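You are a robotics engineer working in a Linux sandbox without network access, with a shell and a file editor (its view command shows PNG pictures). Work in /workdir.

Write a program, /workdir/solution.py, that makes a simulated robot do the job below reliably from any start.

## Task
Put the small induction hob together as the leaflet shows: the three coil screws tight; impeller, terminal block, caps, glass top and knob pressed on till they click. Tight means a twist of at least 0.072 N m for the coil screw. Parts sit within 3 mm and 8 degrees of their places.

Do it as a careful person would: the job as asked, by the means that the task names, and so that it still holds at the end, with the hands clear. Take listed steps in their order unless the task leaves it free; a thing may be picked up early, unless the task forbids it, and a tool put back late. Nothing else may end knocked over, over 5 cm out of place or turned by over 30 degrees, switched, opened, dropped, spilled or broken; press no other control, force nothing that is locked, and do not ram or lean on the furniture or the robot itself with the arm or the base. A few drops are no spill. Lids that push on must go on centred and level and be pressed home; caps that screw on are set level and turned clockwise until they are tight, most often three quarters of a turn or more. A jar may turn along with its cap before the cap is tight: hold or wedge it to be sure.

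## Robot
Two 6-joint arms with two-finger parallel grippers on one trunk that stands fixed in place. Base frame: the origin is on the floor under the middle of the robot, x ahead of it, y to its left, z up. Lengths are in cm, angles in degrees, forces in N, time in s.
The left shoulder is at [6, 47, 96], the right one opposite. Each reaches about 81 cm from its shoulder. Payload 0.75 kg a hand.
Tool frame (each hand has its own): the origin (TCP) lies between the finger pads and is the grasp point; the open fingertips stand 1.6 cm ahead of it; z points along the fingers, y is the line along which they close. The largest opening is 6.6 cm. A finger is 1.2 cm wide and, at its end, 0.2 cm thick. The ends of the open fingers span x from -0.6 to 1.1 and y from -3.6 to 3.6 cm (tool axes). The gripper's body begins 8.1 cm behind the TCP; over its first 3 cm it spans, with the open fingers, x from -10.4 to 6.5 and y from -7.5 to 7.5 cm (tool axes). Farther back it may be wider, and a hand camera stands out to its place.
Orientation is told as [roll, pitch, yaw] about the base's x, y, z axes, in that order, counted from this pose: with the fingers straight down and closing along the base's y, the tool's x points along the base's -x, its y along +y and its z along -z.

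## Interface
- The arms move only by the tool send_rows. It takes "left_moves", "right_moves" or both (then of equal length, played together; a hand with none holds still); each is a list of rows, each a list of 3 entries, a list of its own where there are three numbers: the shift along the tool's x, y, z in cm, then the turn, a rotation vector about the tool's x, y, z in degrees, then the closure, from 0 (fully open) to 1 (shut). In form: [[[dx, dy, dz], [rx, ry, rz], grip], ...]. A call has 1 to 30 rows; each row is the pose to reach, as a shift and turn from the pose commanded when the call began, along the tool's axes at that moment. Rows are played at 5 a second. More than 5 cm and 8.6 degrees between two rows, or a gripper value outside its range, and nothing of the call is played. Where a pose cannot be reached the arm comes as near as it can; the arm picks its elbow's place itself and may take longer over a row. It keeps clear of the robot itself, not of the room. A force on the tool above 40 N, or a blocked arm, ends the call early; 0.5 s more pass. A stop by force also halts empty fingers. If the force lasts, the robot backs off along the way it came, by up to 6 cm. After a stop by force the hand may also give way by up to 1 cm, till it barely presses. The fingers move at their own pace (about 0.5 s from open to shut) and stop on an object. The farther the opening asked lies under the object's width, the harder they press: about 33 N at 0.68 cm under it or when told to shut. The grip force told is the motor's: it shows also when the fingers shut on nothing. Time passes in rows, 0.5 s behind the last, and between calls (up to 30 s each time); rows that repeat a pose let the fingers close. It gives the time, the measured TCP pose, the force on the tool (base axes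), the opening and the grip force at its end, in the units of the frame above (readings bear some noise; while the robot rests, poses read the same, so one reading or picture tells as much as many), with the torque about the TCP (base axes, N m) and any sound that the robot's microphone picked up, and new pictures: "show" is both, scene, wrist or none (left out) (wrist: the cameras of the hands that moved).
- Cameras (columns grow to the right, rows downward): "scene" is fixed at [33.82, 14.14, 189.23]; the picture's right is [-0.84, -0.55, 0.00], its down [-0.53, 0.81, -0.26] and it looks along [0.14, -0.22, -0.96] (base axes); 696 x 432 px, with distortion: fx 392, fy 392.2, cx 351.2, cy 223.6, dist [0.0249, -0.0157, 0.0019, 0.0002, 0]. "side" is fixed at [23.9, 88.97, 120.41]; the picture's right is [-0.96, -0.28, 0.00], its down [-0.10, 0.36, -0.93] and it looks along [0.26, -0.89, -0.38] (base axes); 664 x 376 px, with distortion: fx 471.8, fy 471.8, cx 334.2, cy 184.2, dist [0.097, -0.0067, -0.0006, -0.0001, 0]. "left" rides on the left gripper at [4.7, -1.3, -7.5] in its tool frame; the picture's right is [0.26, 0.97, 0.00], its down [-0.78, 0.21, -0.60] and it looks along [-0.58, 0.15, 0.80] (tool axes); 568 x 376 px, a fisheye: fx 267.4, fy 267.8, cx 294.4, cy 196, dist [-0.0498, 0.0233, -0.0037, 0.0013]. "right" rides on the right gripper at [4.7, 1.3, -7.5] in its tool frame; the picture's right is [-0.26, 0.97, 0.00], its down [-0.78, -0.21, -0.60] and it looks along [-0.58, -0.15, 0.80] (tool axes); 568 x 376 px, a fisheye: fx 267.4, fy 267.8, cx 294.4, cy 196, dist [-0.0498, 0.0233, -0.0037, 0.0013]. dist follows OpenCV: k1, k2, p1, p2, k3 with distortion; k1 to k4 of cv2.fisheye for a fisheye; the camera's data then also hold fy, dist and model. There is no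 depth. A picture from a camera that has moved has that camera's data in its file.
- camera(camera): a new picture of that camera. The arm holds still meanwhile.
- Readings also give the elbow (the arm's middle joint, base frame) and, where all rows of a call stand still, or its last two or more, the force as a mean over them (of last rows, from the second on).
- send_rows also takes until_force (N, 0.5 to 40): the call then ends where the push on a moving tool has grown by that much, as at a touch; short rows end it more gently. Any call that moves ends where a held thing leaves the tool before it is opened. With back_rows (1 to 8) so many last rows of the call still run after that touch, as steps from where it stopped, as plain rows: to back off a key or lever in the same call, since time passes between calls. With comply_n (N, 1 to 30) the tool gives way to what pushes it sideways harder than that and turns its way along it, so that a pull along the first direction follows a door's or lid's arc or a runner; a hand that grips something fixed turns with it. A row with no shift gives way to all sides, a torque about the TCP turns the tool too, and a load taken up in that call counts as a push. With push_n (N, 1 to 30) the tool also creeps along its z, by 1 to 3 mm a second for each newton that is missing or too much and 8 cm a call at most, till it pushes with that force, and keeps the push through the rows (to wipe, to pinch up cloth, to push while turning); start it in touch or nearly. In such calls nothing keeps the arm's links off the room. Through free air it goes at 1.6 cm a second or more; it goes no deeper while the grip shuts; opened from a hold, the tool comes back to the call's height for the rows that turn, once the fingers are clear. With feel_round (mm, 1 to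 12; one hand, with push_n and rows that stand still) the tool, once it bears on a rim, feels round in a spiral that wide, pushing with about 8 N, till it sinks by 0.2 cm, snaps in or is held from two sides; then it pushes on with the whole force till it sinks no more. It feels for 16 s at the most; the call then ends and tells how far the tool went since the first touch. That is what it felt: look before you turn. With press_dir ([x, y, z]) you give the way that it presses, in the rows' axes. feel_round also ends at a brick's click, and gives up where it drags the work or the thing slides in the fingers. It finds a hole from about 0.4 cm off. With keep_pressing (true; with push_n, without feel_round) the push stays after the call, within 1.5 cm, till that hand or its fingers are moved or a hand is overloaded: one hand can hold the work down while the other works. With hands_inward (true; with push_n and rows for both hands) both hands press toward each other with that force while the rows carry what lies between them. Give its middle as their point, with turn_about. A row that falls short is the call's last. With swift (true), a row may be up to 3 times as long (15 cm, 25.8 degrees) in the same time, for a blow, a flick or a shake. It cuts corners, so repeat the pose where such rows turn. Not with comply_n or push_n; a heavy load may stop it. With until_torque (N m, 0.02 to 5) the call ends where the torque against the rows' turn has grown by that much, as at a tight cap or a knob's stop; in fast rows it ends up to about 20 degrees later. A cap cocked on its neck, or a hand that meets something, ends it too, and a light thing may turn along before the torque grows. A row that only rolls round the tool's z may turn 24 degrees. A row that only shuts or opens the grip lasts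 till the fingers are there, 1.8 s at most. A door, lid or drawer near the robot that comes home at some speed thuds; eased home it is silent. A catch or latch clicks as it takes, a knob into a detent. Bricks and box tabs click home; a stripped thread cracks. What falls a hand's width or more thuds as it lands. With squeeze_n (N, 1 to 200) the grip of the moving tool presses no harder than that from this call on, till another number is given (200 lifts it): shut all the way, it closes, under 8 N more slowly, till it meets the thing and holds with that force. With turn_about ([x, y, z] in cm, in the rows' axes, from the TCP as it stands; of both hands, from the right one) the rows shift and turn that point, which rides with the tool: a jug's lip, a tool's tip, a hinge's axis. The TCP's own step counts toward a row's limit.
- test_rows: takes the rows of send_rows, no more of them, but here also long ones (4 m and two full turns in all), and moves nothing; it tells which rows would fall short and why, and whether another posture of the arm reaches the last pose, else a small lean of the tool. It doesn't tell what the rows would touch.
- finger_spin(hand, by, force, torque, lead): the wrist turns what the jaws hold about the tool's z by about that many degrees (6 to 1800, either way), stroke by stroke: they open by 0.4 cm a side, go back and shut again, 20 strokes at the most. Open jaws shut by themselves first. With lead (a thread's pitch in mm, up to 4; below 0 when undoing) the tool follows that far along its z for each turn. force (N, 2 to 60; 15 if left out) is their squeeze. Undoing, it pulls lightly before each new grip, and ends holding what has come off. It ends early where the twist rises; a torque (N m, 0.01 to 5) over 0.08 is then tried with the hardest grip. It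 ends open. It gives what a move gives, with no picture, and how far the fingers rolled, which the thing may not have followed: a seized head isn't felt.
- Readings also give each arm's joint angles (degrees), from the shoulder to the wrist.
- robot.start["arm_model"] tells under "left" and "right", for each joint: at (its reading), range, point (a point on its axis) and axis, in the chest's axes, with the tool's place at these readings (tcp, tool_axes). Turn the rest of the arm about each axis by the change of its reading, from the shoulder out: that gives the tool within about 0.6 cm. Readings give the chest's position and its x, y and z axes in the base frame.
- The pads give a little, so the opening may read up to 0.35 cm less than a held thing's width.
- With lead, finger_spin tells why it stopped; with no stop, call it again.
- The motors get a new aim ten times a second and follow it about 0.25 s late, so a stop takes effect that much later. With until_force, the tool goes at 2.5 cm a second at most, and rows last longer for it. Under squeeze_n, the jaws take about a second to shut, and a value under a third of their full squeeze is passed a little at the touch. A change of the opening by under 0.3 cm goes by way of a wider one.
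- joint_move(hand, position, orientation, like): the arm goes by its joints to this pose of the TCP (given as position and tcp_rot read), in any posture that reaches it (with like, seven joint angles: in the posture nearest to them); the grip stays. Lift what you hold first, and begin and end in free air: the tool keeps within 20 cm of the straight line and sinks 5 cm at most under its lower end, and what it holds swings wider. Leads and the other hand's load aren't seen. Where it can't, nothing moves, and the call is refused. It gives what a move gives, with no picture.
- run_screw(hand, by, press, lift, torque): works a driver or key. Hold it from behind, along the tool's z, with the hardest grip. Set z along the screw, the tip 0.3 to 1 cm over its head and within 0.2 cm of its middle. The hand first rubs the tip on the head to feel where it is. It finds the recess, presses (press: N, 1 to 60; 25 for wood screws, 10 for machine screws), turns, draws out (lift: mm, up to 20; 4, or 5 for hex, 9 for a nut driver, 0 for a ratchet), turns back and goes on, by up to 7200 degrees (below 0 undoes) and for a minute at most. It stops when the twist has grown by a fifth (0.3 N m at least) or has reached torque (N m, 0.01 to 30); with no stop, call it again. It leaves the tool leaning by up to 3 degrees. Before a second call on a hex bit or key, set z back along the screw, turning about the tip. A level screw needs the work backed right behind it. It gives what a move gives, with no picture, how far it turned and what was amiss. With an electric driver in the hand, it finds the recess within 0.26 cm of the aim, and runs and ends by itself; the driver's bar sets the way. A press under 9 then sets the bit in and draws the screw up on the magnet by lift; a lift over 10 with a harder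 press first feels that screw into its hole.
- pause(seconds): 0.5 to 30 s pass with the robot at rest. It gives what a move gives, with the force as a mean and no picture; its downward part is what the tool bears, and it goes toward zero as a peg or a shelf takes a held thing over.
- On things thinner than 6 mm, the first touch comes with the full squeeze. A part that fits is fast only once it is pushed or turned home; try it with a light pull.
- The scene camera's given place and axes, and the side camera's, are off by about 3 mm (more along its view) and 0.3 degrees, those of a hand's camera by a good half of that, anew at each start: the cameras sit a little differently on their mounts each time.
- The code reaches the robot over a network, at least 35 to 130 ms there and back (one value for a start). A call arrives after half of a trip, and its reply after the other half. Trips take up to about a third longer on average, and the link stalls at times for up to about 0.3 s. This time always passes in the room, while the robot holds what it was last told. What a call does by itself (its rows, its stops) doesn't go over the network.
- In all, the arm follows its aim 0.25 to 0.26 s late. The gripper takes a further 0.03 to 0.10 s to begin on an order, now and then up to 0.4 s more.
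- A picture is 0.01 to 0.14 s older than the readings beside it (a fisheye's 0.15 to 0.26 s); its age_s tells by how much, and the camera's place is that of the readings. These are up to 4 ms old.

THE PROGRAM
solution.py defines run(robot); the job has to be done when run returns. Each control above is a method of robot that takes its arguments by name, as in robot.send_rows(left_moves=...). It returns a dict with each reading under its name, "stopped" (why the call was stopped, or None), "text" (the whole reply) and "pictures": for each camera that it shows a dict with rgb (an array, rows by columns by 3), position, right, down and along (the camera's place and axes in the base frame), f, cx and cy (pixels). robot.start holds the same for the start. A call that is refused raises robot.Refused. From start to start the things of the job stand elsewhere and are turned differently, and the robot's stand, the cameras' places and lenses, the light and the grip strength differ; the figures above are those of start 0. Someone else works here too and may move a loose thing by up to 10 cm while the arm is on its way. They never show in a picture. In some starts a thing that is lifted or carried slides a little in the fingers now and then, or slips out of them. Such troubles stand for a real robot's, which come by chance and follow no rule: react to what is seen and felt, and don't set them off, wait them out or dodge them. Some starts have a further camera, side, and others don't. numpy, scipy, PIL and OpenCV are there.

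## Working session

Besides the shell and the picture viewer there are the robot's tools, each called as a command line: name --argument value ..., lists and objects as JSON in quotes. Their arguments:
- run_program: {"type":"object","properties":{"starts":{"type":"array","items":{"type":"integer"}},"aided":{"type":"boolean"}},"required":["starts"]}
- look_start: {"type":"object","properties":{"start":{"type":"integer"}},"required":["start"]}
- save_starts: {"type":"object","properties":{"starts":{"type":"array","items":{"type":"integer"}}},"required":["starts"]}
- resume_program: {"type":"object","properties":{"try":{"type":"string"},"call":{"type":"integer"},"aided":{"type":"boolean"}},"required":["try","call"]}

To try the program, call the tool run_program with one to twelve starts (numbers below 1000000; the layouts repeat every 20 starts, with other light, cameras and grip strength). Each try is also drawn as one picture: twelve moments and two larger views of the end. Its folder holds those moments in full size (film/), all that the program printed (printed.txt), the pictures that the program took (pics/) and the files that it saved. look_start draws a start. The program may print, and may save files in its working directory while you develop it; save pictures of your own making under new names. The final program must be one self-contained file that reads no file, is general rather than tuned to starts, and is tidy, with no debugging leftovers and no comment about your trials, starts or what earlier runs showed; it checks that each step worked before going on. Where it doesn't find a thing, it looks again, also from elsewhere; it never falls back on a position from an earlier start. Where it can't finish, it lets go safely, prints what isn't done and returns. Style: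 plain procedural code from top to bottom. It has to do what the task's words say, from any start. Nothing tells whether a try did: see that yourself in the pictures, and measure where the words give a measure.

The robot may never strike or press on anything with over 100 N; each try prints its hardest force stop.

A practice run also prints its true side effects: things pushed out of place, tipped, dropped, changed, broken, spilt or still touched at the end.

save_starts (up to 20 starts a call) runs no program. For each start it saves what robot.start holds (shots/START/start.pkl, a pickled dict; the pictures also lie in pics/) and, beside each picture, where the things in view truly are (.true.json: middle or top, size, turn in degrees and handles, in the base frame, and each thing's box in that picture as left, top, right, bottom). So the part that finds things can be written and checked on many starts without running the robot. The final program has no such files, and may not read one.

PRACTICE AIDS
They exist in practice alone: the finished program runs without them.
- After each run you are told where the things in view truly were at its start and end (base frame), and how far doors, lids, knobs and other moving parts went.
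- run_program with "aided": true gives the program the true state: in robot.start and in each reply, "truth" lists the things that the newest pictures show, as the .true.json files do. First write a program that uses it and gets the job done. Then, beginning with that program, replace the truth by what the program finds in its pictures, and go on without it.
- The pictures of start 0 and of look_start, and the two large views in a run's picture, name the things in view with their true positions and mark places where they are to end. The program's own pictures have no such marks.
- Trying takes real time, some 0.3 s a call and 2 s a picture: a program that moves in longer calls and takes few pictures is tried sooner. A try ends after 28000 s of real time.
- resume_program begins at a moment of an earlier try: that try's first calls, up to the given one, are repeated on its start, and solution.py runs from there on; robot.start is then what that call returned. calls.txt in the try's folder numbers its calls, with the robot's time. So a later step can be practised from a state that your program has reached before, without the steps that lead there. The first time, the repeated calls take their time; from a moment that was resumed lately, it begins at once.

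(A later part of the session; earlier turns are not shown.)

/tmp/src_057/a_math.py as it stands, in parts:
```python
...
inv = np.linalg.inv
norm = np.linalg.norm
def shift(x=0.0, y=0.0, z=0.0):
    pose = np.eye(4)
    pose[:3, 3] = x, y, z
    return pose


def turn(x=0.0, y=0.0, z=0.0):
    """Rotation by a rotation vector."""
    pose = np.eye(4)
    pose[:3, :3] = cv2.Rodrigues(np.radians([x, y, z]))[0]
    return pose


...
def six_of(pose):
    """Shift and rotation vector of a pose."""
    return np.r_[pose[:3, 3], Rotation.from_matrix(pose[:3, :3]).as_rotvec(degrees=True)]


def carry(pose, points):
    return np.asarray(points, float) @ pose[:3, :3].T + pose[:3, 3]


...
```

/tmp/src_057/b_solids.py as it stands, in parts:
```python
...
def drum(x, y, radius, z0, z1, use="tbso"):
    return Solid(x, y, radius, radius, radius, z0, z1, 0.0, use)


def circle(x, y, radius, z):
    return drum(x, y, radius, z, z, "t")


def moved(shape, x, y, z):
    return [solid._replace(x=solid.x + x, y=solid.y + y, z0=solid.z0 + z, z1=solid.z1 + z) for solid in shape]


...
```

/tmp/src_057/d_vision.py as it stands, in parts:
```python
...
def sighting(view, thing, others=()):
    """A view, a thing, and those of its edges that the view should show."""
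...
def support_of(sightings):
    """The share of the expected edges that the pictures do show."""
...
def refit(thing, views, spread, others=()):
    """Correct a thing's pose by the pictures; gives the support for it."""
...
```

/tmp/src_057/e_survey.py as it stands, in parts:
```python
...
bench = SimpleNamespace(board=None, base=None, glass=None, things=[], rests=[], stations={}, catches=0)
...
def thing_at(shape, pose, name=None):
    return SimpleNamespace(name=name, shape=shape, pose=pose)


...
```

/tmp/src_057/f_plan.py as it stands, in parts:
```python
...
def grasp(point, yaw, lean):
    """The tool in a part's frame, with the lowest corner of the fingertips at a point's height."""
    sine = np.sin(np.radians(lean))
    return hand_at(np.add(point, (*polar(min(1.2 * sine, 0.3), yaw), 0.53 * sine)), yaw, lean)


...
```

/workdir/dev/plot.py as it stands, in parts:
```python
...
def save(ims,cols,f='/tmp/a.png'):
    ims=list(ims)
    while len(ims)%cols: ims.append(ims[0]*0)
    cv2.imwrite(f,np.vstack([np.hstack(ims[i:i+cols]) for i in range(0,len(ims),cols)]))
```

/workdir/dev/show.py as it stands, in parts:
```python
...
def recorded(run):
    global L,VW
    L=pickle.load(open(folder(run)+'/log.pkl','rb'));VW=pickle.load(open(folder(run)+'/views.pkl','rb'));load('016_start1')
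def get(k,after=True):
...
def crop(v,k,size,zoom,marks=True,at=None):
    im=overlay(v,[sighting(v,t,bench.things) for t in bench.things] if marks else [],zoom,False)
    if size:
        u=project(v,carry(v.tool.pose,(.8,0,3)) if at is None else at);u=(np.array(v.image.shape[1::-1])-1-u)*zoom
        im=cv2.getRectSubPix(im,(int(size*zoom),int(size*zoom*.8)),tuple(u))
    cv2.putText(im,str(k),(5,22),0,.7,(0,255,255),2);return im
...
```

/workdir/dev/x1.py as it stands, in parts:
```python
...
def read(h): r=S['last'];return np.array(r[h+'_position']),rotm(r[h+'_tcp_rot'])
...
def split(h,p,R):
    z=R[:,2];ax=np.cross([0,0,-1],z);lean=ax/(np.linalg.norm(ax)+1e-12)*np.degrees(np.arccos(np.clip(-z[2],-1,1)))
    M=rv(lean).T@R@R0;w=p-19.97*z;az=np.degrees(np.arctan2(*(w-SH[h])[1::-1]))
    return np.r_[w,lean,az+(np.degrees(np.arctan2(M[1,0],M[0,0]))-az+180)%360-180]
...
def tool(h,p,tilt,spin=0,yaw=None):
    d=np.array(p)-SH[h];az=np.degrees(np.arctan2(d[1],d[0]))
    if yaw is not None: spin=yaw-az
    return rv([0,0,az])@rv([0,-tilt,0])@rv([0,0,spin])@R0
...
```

View /tmp/a.png

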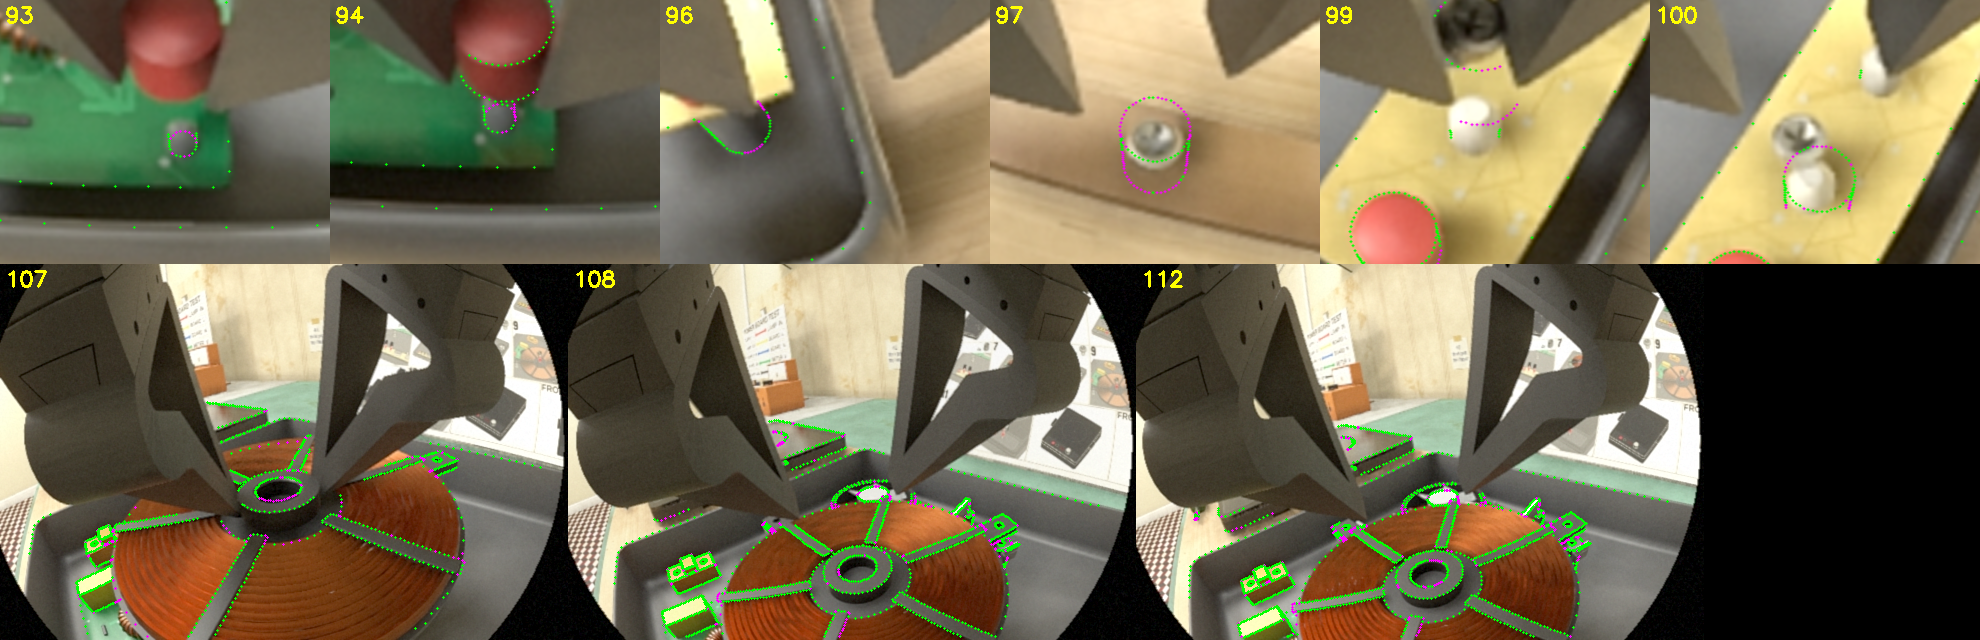

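```bash
cd /workdir && for s in 27 28 29 31 32 35 36; do echo "== $s"; awk '/---- coil/{f=1} /STATE t15/{f=0} f' runs/057_start$s/notes.txt | grep "lowered\|seated\|sits" | cut -d' ' -f4- | tr '\n' ';'; echo; done; python - <<'EOF'
import glob,re,collections,numpy as np
G=collections.defaultdict(list);H=collections.defaultdict(list);R=collections.defaultdict(list);S=collections.defaultdict(list)
for f in glob.glob('/workdir/runs/05[0-7]*/notes.txt')+glob.glob('/workdir/runs/04[7-9]*/notes.txt'):
    n=None
    for l in open(f):
        m=re.search(r'---- (.*) (left|right)',l)
        if m: n=m[1];first=True
        if ' closed ' in l: G[n].append(float(l.split()[-1]))
        if ' in hand ' in l: H[n].append(float(l.split()[5]))
        if n and f' refit {n} ' in l:
            (R if first else S)[n].append(float(l.split(n)[1].split()[0]));first=False
q=lambda v:np.percentile(v or [0],[0,10,50,100]).round(2)
for n in G: print(n,len(G[n]),'gap',q(G[n]),'hand',q(H[n]),'pick',q(R[n]),'sits',q(S[n]))
EOF
```

```text
== 27
lowered 3.52 [ 0.13 -0.07 0.04] [-2.7 -3.6 6.8];seated [ 0.11 -0.06 -0.08];sits 0.86 [-0.08 -0.05 0.08 -0.14 -0.42 0.31];
== 28
lowered 3.7 [ 0.1 -0.12 0.2 ] [-5.8 -6.8 6.3];seated [ 0.06 -0.19 0.02];sits 0.88 [-0.09 -0.03 0.09 0.11 -0.42 0.62];
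== 29
lowered 2.21 [ 0.18 -0.09 0.03] [-2. -3.6 6.2];seated [ 0.17 -0.15 0. ];sits 0.92 [-0.1 -0.08 0.08 0.04 -0.32 0.58];
== 31
lowered 4.45 [0.13 0.01 0.35] [-0.1 -0.2 8.8];seated [0.12 0.11 0.3 ];sits 0.9 [ 0.22 -0.11 0.26 -2.24 0.88 1.34];lowered 4.56 [0.1 0.02 0.39] [-3. -2.8 5. ];seated [0.11 0.15 0.28];sits 0.89 [ 0.31 -0.13 0.27 -2.23 1.07 1.61];lowered 4.26 [0.17 0.01 0.46] [-5.8 -4.3 4. ];lowered 5.66 [ 0.18 -0.15 0.25] [-1.7 -2.7 9.2];seated [ 0.2 -0.18 0.25];sits 0.88 [-0.02 -0.19 0.22 -0.31 -2.48 -0.89];
== 32
lowered 4.96 [ 0.11 -0.01 0.32] [2.8 2.1 9.3];seated [0.08 0.03 0.21];sits 0.86 [ 0.15 -0.16 0.28 -2.25 0.95 1.38];lowered 3.38 [ 0.03 -0.14 0.05] [-14.6 -12.9 8.3];seated [ 0.05 -0.15 0.02];sits 0.86 [-0.07 -0.05 0.07 -0.27 -0.33 0.42];
== 35
lowered 2.29 [ 0.14 -0. -0.04] [-0.1 -1.2 8.2];seated [ 0.12 -0.01 -0.06];sits 0.87 [-0.05 -0.07 0.1 -0.03 -0.17 0.31];
== 36
lowered 3.54 [ 0.02 -0.05 -0.05] [-5.9 -7. 11.7];seated [-0. -0.06 -0.03];sits 0.84 [-0.03 0.08 0.09 -0.29 0.05 0.18];
sensor holder 10 gap [1.47 1.48 1.49 1.51] hand [0.58 0.64 0.73 0.82] pick [0.27 0.65 0.76 0.83] sits [0.82 0.82 0.84 0.86]
heat sensor 9 gap [1.43 1.44 1.46 2.24] hand [0.39 0.46 0.67 0.83] pick [0.55 0.68 0.72 0.83] sits [0.08 0.5  0.81 0.9 ]
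terminal block 16 gap [3.53 3.53 3.54 3.55] hand [0.72 0.77 0.81 0.86] pick [0.27 0.63 0.8  0.87] sits [0.84 0.84 0.85 0.88]
fan frame 16 gap [0.24 0.24 0.26 0.3 ] hand [0.62 0.64 0.69 0.77] pick [0.27 0.7  0.8  0.84] sits [0.65 0.7  0.75 0.79]
air baffle 16 gap [0.17 0.18 0.19 0.23] hand [0.54 0.59 0.66 0.8 ] pick [0.85 0.85 0.88 0.93] sits [0.91 0.91 0.92 0.93]
impeller 16 gap [2.24 2.24 2.29 2.3 ] hand [0.57 0.64 0.73 0.85] pick [0.15 0.59 0.9  0.95] sits [0.81 0.82 0.86 0.9 ]
power module 16 gap [4.33 4.34 4.34 4.37] hand [0.68 0.69 0.72 0.77] pick [0.69 0.71 0.72 0.75] sits [0.66 0.67 0.68 0.71]
key strip 15 gap [1.36 1.38 1.39 1.41] hand [0.75 0.77 0.81 0.87] pick [0.83 0.86 0.88 0.91] sits [0.85 0.85 0.89 0.9 ]
cap 62 gap [1.01 1.06 1.09 1.12] hand [0.54 0.65 0.76 0.9 ] pick [0.26 0.92 0.93 0.95] sits [0.79 0.82 0.88 0.93]
spring 32 gap [0.7  1.1  1.12 1.13] hand [0.4  0.68 0.75 0.82] pick [0.48 0.66 0.75 0.84] sits [0.47 0.71 0.77 0.83]
coil 19 gap [2.94 2.95 2.96 2.98] hand [0.72 0.74 0.76 0.78] pick [0.72 0.76 0.78 0.81] sits [0.74 0.76 0.77 0.82]
screw 43 gap [0.77 0.78 0.8  0.87] hand [0.25 0.42 0.57 0.76] pick [0.39 0.68 0.72 0.84] sits [0.19 0.65 0.75 0.86]
knob 4 gap [2.85 2.85 2.85 2.86] hand [0.81 0.82 0.84 0.87] pick [0.69 0.7  0.71 0.81] sits [0. 0. 0. 0.]
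```

```bash
cd /workdir && cat > dev/screws.py <<'EOF'
exec(open('/workdir/dev/show.py').read())
import re
def cases(name,pattern='runs/057_*'):
  for f in sorted(glob.glob('/workdir/'+pattern)):
    n=None;todo=[]
    for l in open(f+'/notes.txt'):
        m=re.search(r'---- (.*) (left|right) (\d+)',l)
        if m: n=m[1];lean=m[3]
        if n==name and ' room ' in l: todo.append([int(l.split()[2][1:]),lean,''])
        if n==name and ' lowered ' in l and todo and not todo[-1][2]: todo[-1][2]=re.findall(r'-?\d+\.?\d*',l.split('[')[1])[2]
    if todo: recorded(f.split('/')[-1])
    for k,lean,z in todo: yield f[-2:],k,lean,z,get(k)
if 'screws' in sys.argv[0]:
  ims=[]
  for st,k,lean,z,v in cases('screw',*sys.argv[1:]):
    part=min((t for t in bench.things if t.name=='screw'),key=lambda t:norm(t.pose[:3,3]-v.pose[:3,3]))
    im=crop(v,f'{st} {lean} {z}',52,5,False,carry(part.pose,(0,0,.6)));ims.append(im)
  save(ims,7)
EOF
python dev/screws.py
```

```text
(no output)
```

View /tmp/a.png

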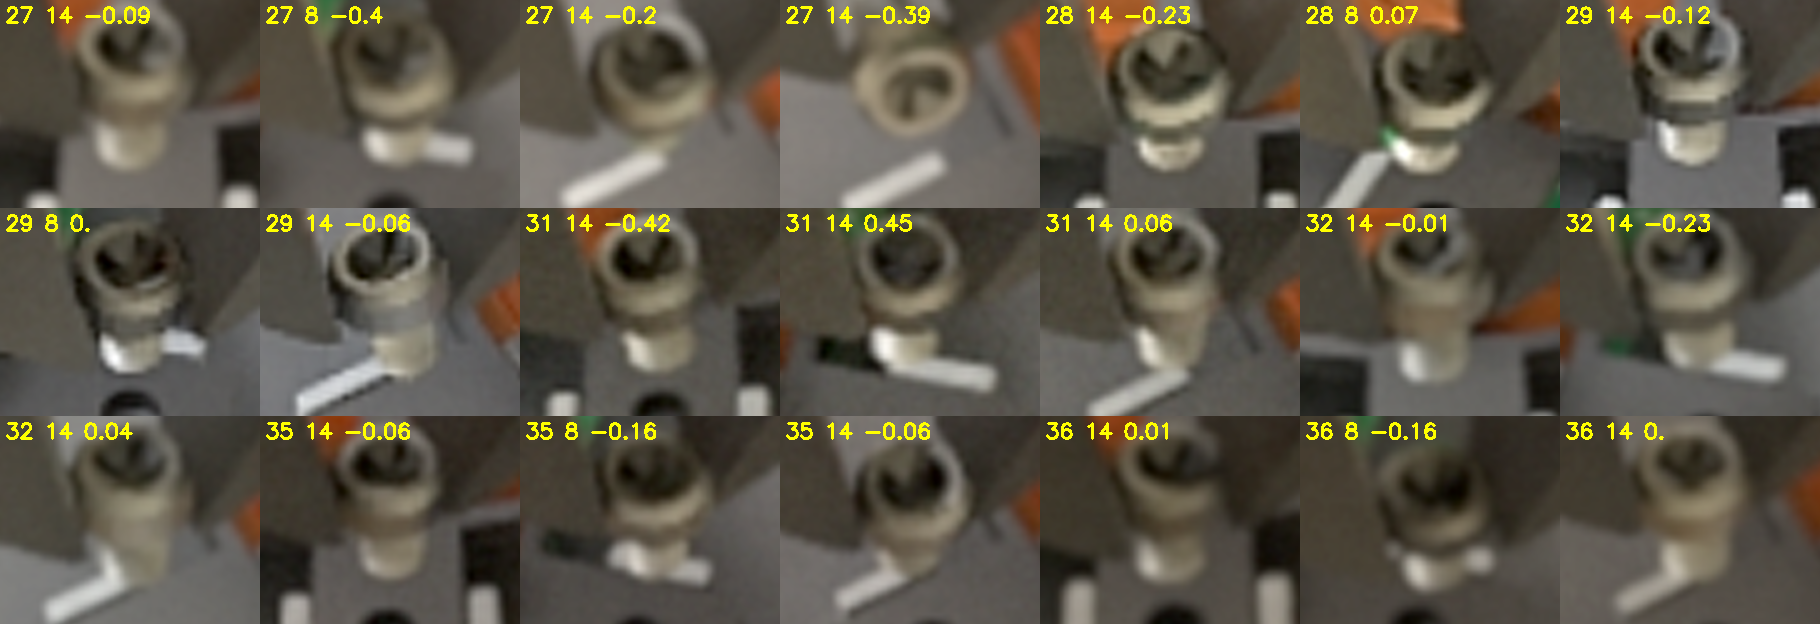

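```bash
cd /workdir && sed -n 91,215p src/d_vision.py
```

```text
def look(arm=None):
    """A new picture from a hand's camera or, with no arm, from the scene camera."""
    if arm:
        return view_of(stay(arm, show="wrist")["pictures"][arm.name], arm)
    return view_of(link.robot.camera(camera="scene")["pictures"]["scene"])


def sighting(view, thing, others=()):
    """A view, a thing, and those of its edges that the view should show."""
    eye = carry(inv(thing.pose), view.pose[:3, 3])
    edges = edges_of(thing.shape, eye)
    edges = edges[sample(view.free, project(view, carry(thing.pose, edges[None, :, :3])))[0] > 0.9]
    edges = edges[~hidden_by(thing.shape, edges[:, :3], eye, -0.03)]
    for other in others:
        if other is not thing:
            to_other = inv(other.pose) @ thing.pose
            edges = edges[~hidden_by(other.shape, carry(to_other, edges[:, :3]), carry(to_other, eye), -0.03)]
    return view, thing, edges


def finger_sighting(view):
    """The edges of the open fingers, which tell how the camera sits on the hand."""
    edges = []
    for side in (1, -1):
        inner = view.gap / 2 + 0.105
        for start, end, count in (((0.76, inner + 0.03, 1.87), (1.825, inner + 1.86, -3.03), 25),
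                                  ((-0.29, inner, 1.87), (-1.205, inner, -3.03), 25),
                                  ((-0.1, inner, 1.87), (0.76, inner, 1.87), 7)):
            start, end = np.array([start, end]) * (1, side, 1)
            edges += [[*(start + share * (end - start)), *(end - start) / count] for share in np.linspace(0.04, 0.8, count)]
    return view, view.tool, np.array(edges)


def edge_motion(view, thing, edges):
    """For each edge point: its pixel, how that moves per nudge of the thing, the way across the edge, and a weight."""
    points = edges[:, None, :3]
    pixels = project(view, carry(thing.pose, points + 1e-3 * np.eye(4, 3)))
    per_shift = (pixels[:, :3] - pixels[:, 3:]) * 1e3
    along = np.einsum("nij,ni->nj", per_shift, edges[:, 3:])
    length = norm(along, axis=1) + 1e-9
    per_turn = np.radians(np.cross(points, per_shift.swapaxes(1, 2))).swapaxes(1, 2)
    return pixels[:, 3], np.hstack([per_shift, per_turn]), along[:, ::-1] * (1, -1) / length[:, None], np.minimum(length / 4, 1)


def edge_offsets(view, thing, edges, width):
    """For each edge point: pixels moved per nudge of the thing, pixels to the picture's edge, support, weight."""
    pixels, per_nudge, across, weight = edge_motion(view, thing, edges)
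    steps = np.arange(-round(2.5 * width + 1), round(2.5 * width + 1) + 0.1, 0.5)
    line = pixels[:, None] + steps[:, None] * across[:, None]
    by_column, by_row = (sample(slope, line, cv2.INTER_CUBIC) for slope in slopes_of(view))
    a, b = across.T[:, :, None, None]
    strength = ((by_column * a + by_row * b) ** 2).sum(-1)
    clean = np.maximum(strength - 3 * ((by_row * a - by_column * b) ** 2).sum(-1), 0)
    if thing is not getattr(view, "tool", None):
        clean *= sample(view.free, line)
    before, here, after, clean = strength[:, :-2], strength[:, 1:-1], strength[:, 2:], clean[:, 1:-1]
    peak = (here > before) & (here >= after)
    place = steps[1:-1] + peak * 0.25 * (before - after) / np.minimum(before + after - 2 * here, -1e-12)
    share = peak * clean / (clean + 0.025 ** 2) * np.exp(-0.5 * (place / width) ** 2)
    support = np.minimum(share.sum(1), 1)
    share *= np.sqrt(clean)
    offset = (share * place).sum(1) / (share.sum(1) + 1e-12)
    return np.einsum("nij,nj->ni", per_nudge, across), offset, support, weight


def support_of(sightings):
    """The share of the expected edges that the pictures do show."""
    found = expected = 0.0
    for view, thing, edges in sightings:
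        if len(edges):
            _, _, support, weight = edge_offsets(view, thing, edges, 1.2)
            found, expected = found + support @ weight, expected + weight.sum()
    return found / (expected + 1)


def rough_guess(sightings, nudges, stiffness):
    """The numbers that lay the edges best onto the pictures, by random trials that close in on the best ones."""
    terms, normal, total = [], 0.0, 1e-9
    for entry, per_number in zip(sightings, nudges.swapaxes(0, 1)):
        pixels, per_nudge, across, weight = edge_motion(*entry)
        kept = np.diff(np.cumsum(weight).astype(int), prepend=-1) > 0
        motion = np.einsum("ki,nij->knj", per_number, per_nudge[kept]).reshape(len(stiffness), -1)
        terms.append((ridges_of(entry[0]), pixels[kept], motion, polar(1, 2 * bearing(across[kept].T)).T.ravel()))
        normal, total = normal + motion @ motion.T, total + kept.sum()
    chance = np.random.default_rng(0)
    best = np.zeros((20, len(stiffness)))
    for blur in (1e3, 3, 2, 1.2, 0.7):
        scatter = chance.multivariate_normal(0 * stiffness, inv(np.diag(stiffness) / 2 + normal / total / blur ** 2), (60, 20))
        guesses = np.vstack([best[:1], *(best + scatter)])
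        merit = -0.5 * guesses ** 2 @ stiffness
        for ridges, pixels, motion, ways in terms:
            found = sample(ridges, pixels + (guesses @ motion).reshape(len(guesses), -1, 2))
            merit += found.reshape(len(guesses), -1) @ ways
        best = guesses[np.argsort(-merit)[:20]]
    return best[0]


def adjust(sightings, arrange, spread, widths=(1.5, 1.2, 1, 1), start=None):
    """Find the numbers, each near zero by its spread, for which arrange() lays the edges onto the pictures."""
    sightings = [entry for entry in sightings if len(entry[2])]
    stiffness = np.asarray(spread, float) ** -2
    numbers = 0 * stiffness if start is None else start
    trials = []
    for change in 1e-4 * np.eye(len(numbers) + 1, len(numbers)):
        arrange(numbers + change)
        trials.append([inv(view.pose) @ thing.pose for view, thing, _ in sightings])
    trials = np.reshape(trials, (len(trials), -1, 4, 4))
    nudges = 1e4 * (inv(trials[-1]) @ trials[:-1])[..., [0, 1, 2, 2, 0, 1], [3, 3, 3, 1, 2, 0]]
    nudges[..., 3:] = np.degrees(nudges[..., 3:])
    if start is None:
        numbers = rough_guess(sightings, nudges, stiffness)
        arrange(numbers)
    for width in widths:
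        normal, pull = np.diag(stiffness), -numbers * stiffness
        for i, entry in enumerate(sightings):
            per_nudge, offset, support, weight = edge_offsets(*entry, width)
            per_number = per_nudge @ nudges[:, i].T
            weight = weight * support / (support + 0.3) / (0.5 + width) ** 2
            normal += per_number.T @ (per_number * weight[:, None])
            pull += per_number.T @ (offset * weight)
        numbers += np.linalg.solve(normal, pull)
        arrange(numbers)
    return numbers
```

```bash
cd /workdir && cat > /tmp/s1.py <<'EOF'
exec(open('/workdir/dev/screws.py').read().split("if 'screws' in")[0])
C=[]
for pat in ('runs/057_*','runs/048_*'):
  for st,k,lean,z,v in cases('screw',pat):
    held=VW[k-1].get('held');part=min((t for t in bench.things if t.name=='screw'),key=lambda t:norm(t.pose[:3,3]-v.pose[:3,3]))
    nominal=inv(grasp((0,0,.8),0,int(lean)))
    C.append(SimpleNamespace(tag=f'{st} {lean} {z}',v=v,v0=get(k-1),nominal=nominal,held=inv(v.tool.pose)@part.pose))
def shape(p): return [drum(0,0,p[0],p[1],1.17,'to'),drum(0,0,p[2],p[3],p[1],'bso'),drum(0,0,p[4],p[5],p[3],'bso'),drum(0,0,p[6],p[8],p[5],'bso'),circle(0,0,p[7],1.17)]
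def fit(c,sh,angles=(0,),v=None,sp=6):
    v=v or c.v;out=[]
    for a in angles:
        t=thing_at(moved(sh,0,0,-1),v.tool.pose@c.nominal@shift(z=1)@turn(y=a))
        s=refit(t,[v],(.12,.03,.08,.5,sp,.001));out.append((s,t))
    return max(out,key=lambda o:o[0])
if __name__=='__main__':
  p=np.array([.33,1.05,.41,.85,.33,.55,.22,.25,0])
  G=[c for c in C[:21] if c.tag not in('27 14 -0.39',)]
  for it in range(3):
    T=[fit(c,shape(p))[1] for c in G]
    for i in range(8):
        def sc(q): return np.mean([support_of([sighting(c.v,thing_at(moved(shape(q),0,0,-1),t.pose))]) for c,t in zip(G,T)])
        p=max((p+d*np.eye(9)[i] for d in(-.06,-.03,-.015,0,.015,.03,.06)),key=sc)
    print(p,sc(p))
  ims=[]
  for c in C[:28]:
    s,t=fit(c,shape(p),(-24,-12,0,12,24));n=six_of(inv(c.v.tool.pose@c.nominal@shift(z=1))@t.pose);bench.things=[t]
    ims.append(crop(c.v,f'{c.tag} {n[4]:.0f} {s:.2f}',52,5,True,carry(t.pose,(0,0,-.4))))
  save(ims,7)
EOF
python /tmp/s1.py
```

```text
[0.35 1.05 0.35 0.85 0.33 0.57 0.25 0.31 0.  ] 0.6149908345602635
[0.32 1.05 0.33 0.85 0.33 0.6  0.25 0.33 0.  ] 0.6444969604990859
[0.3  1.05 0.32 0.85 0.36 0.66 0.25 0.31 0.  ] 0.6532566378962439
```

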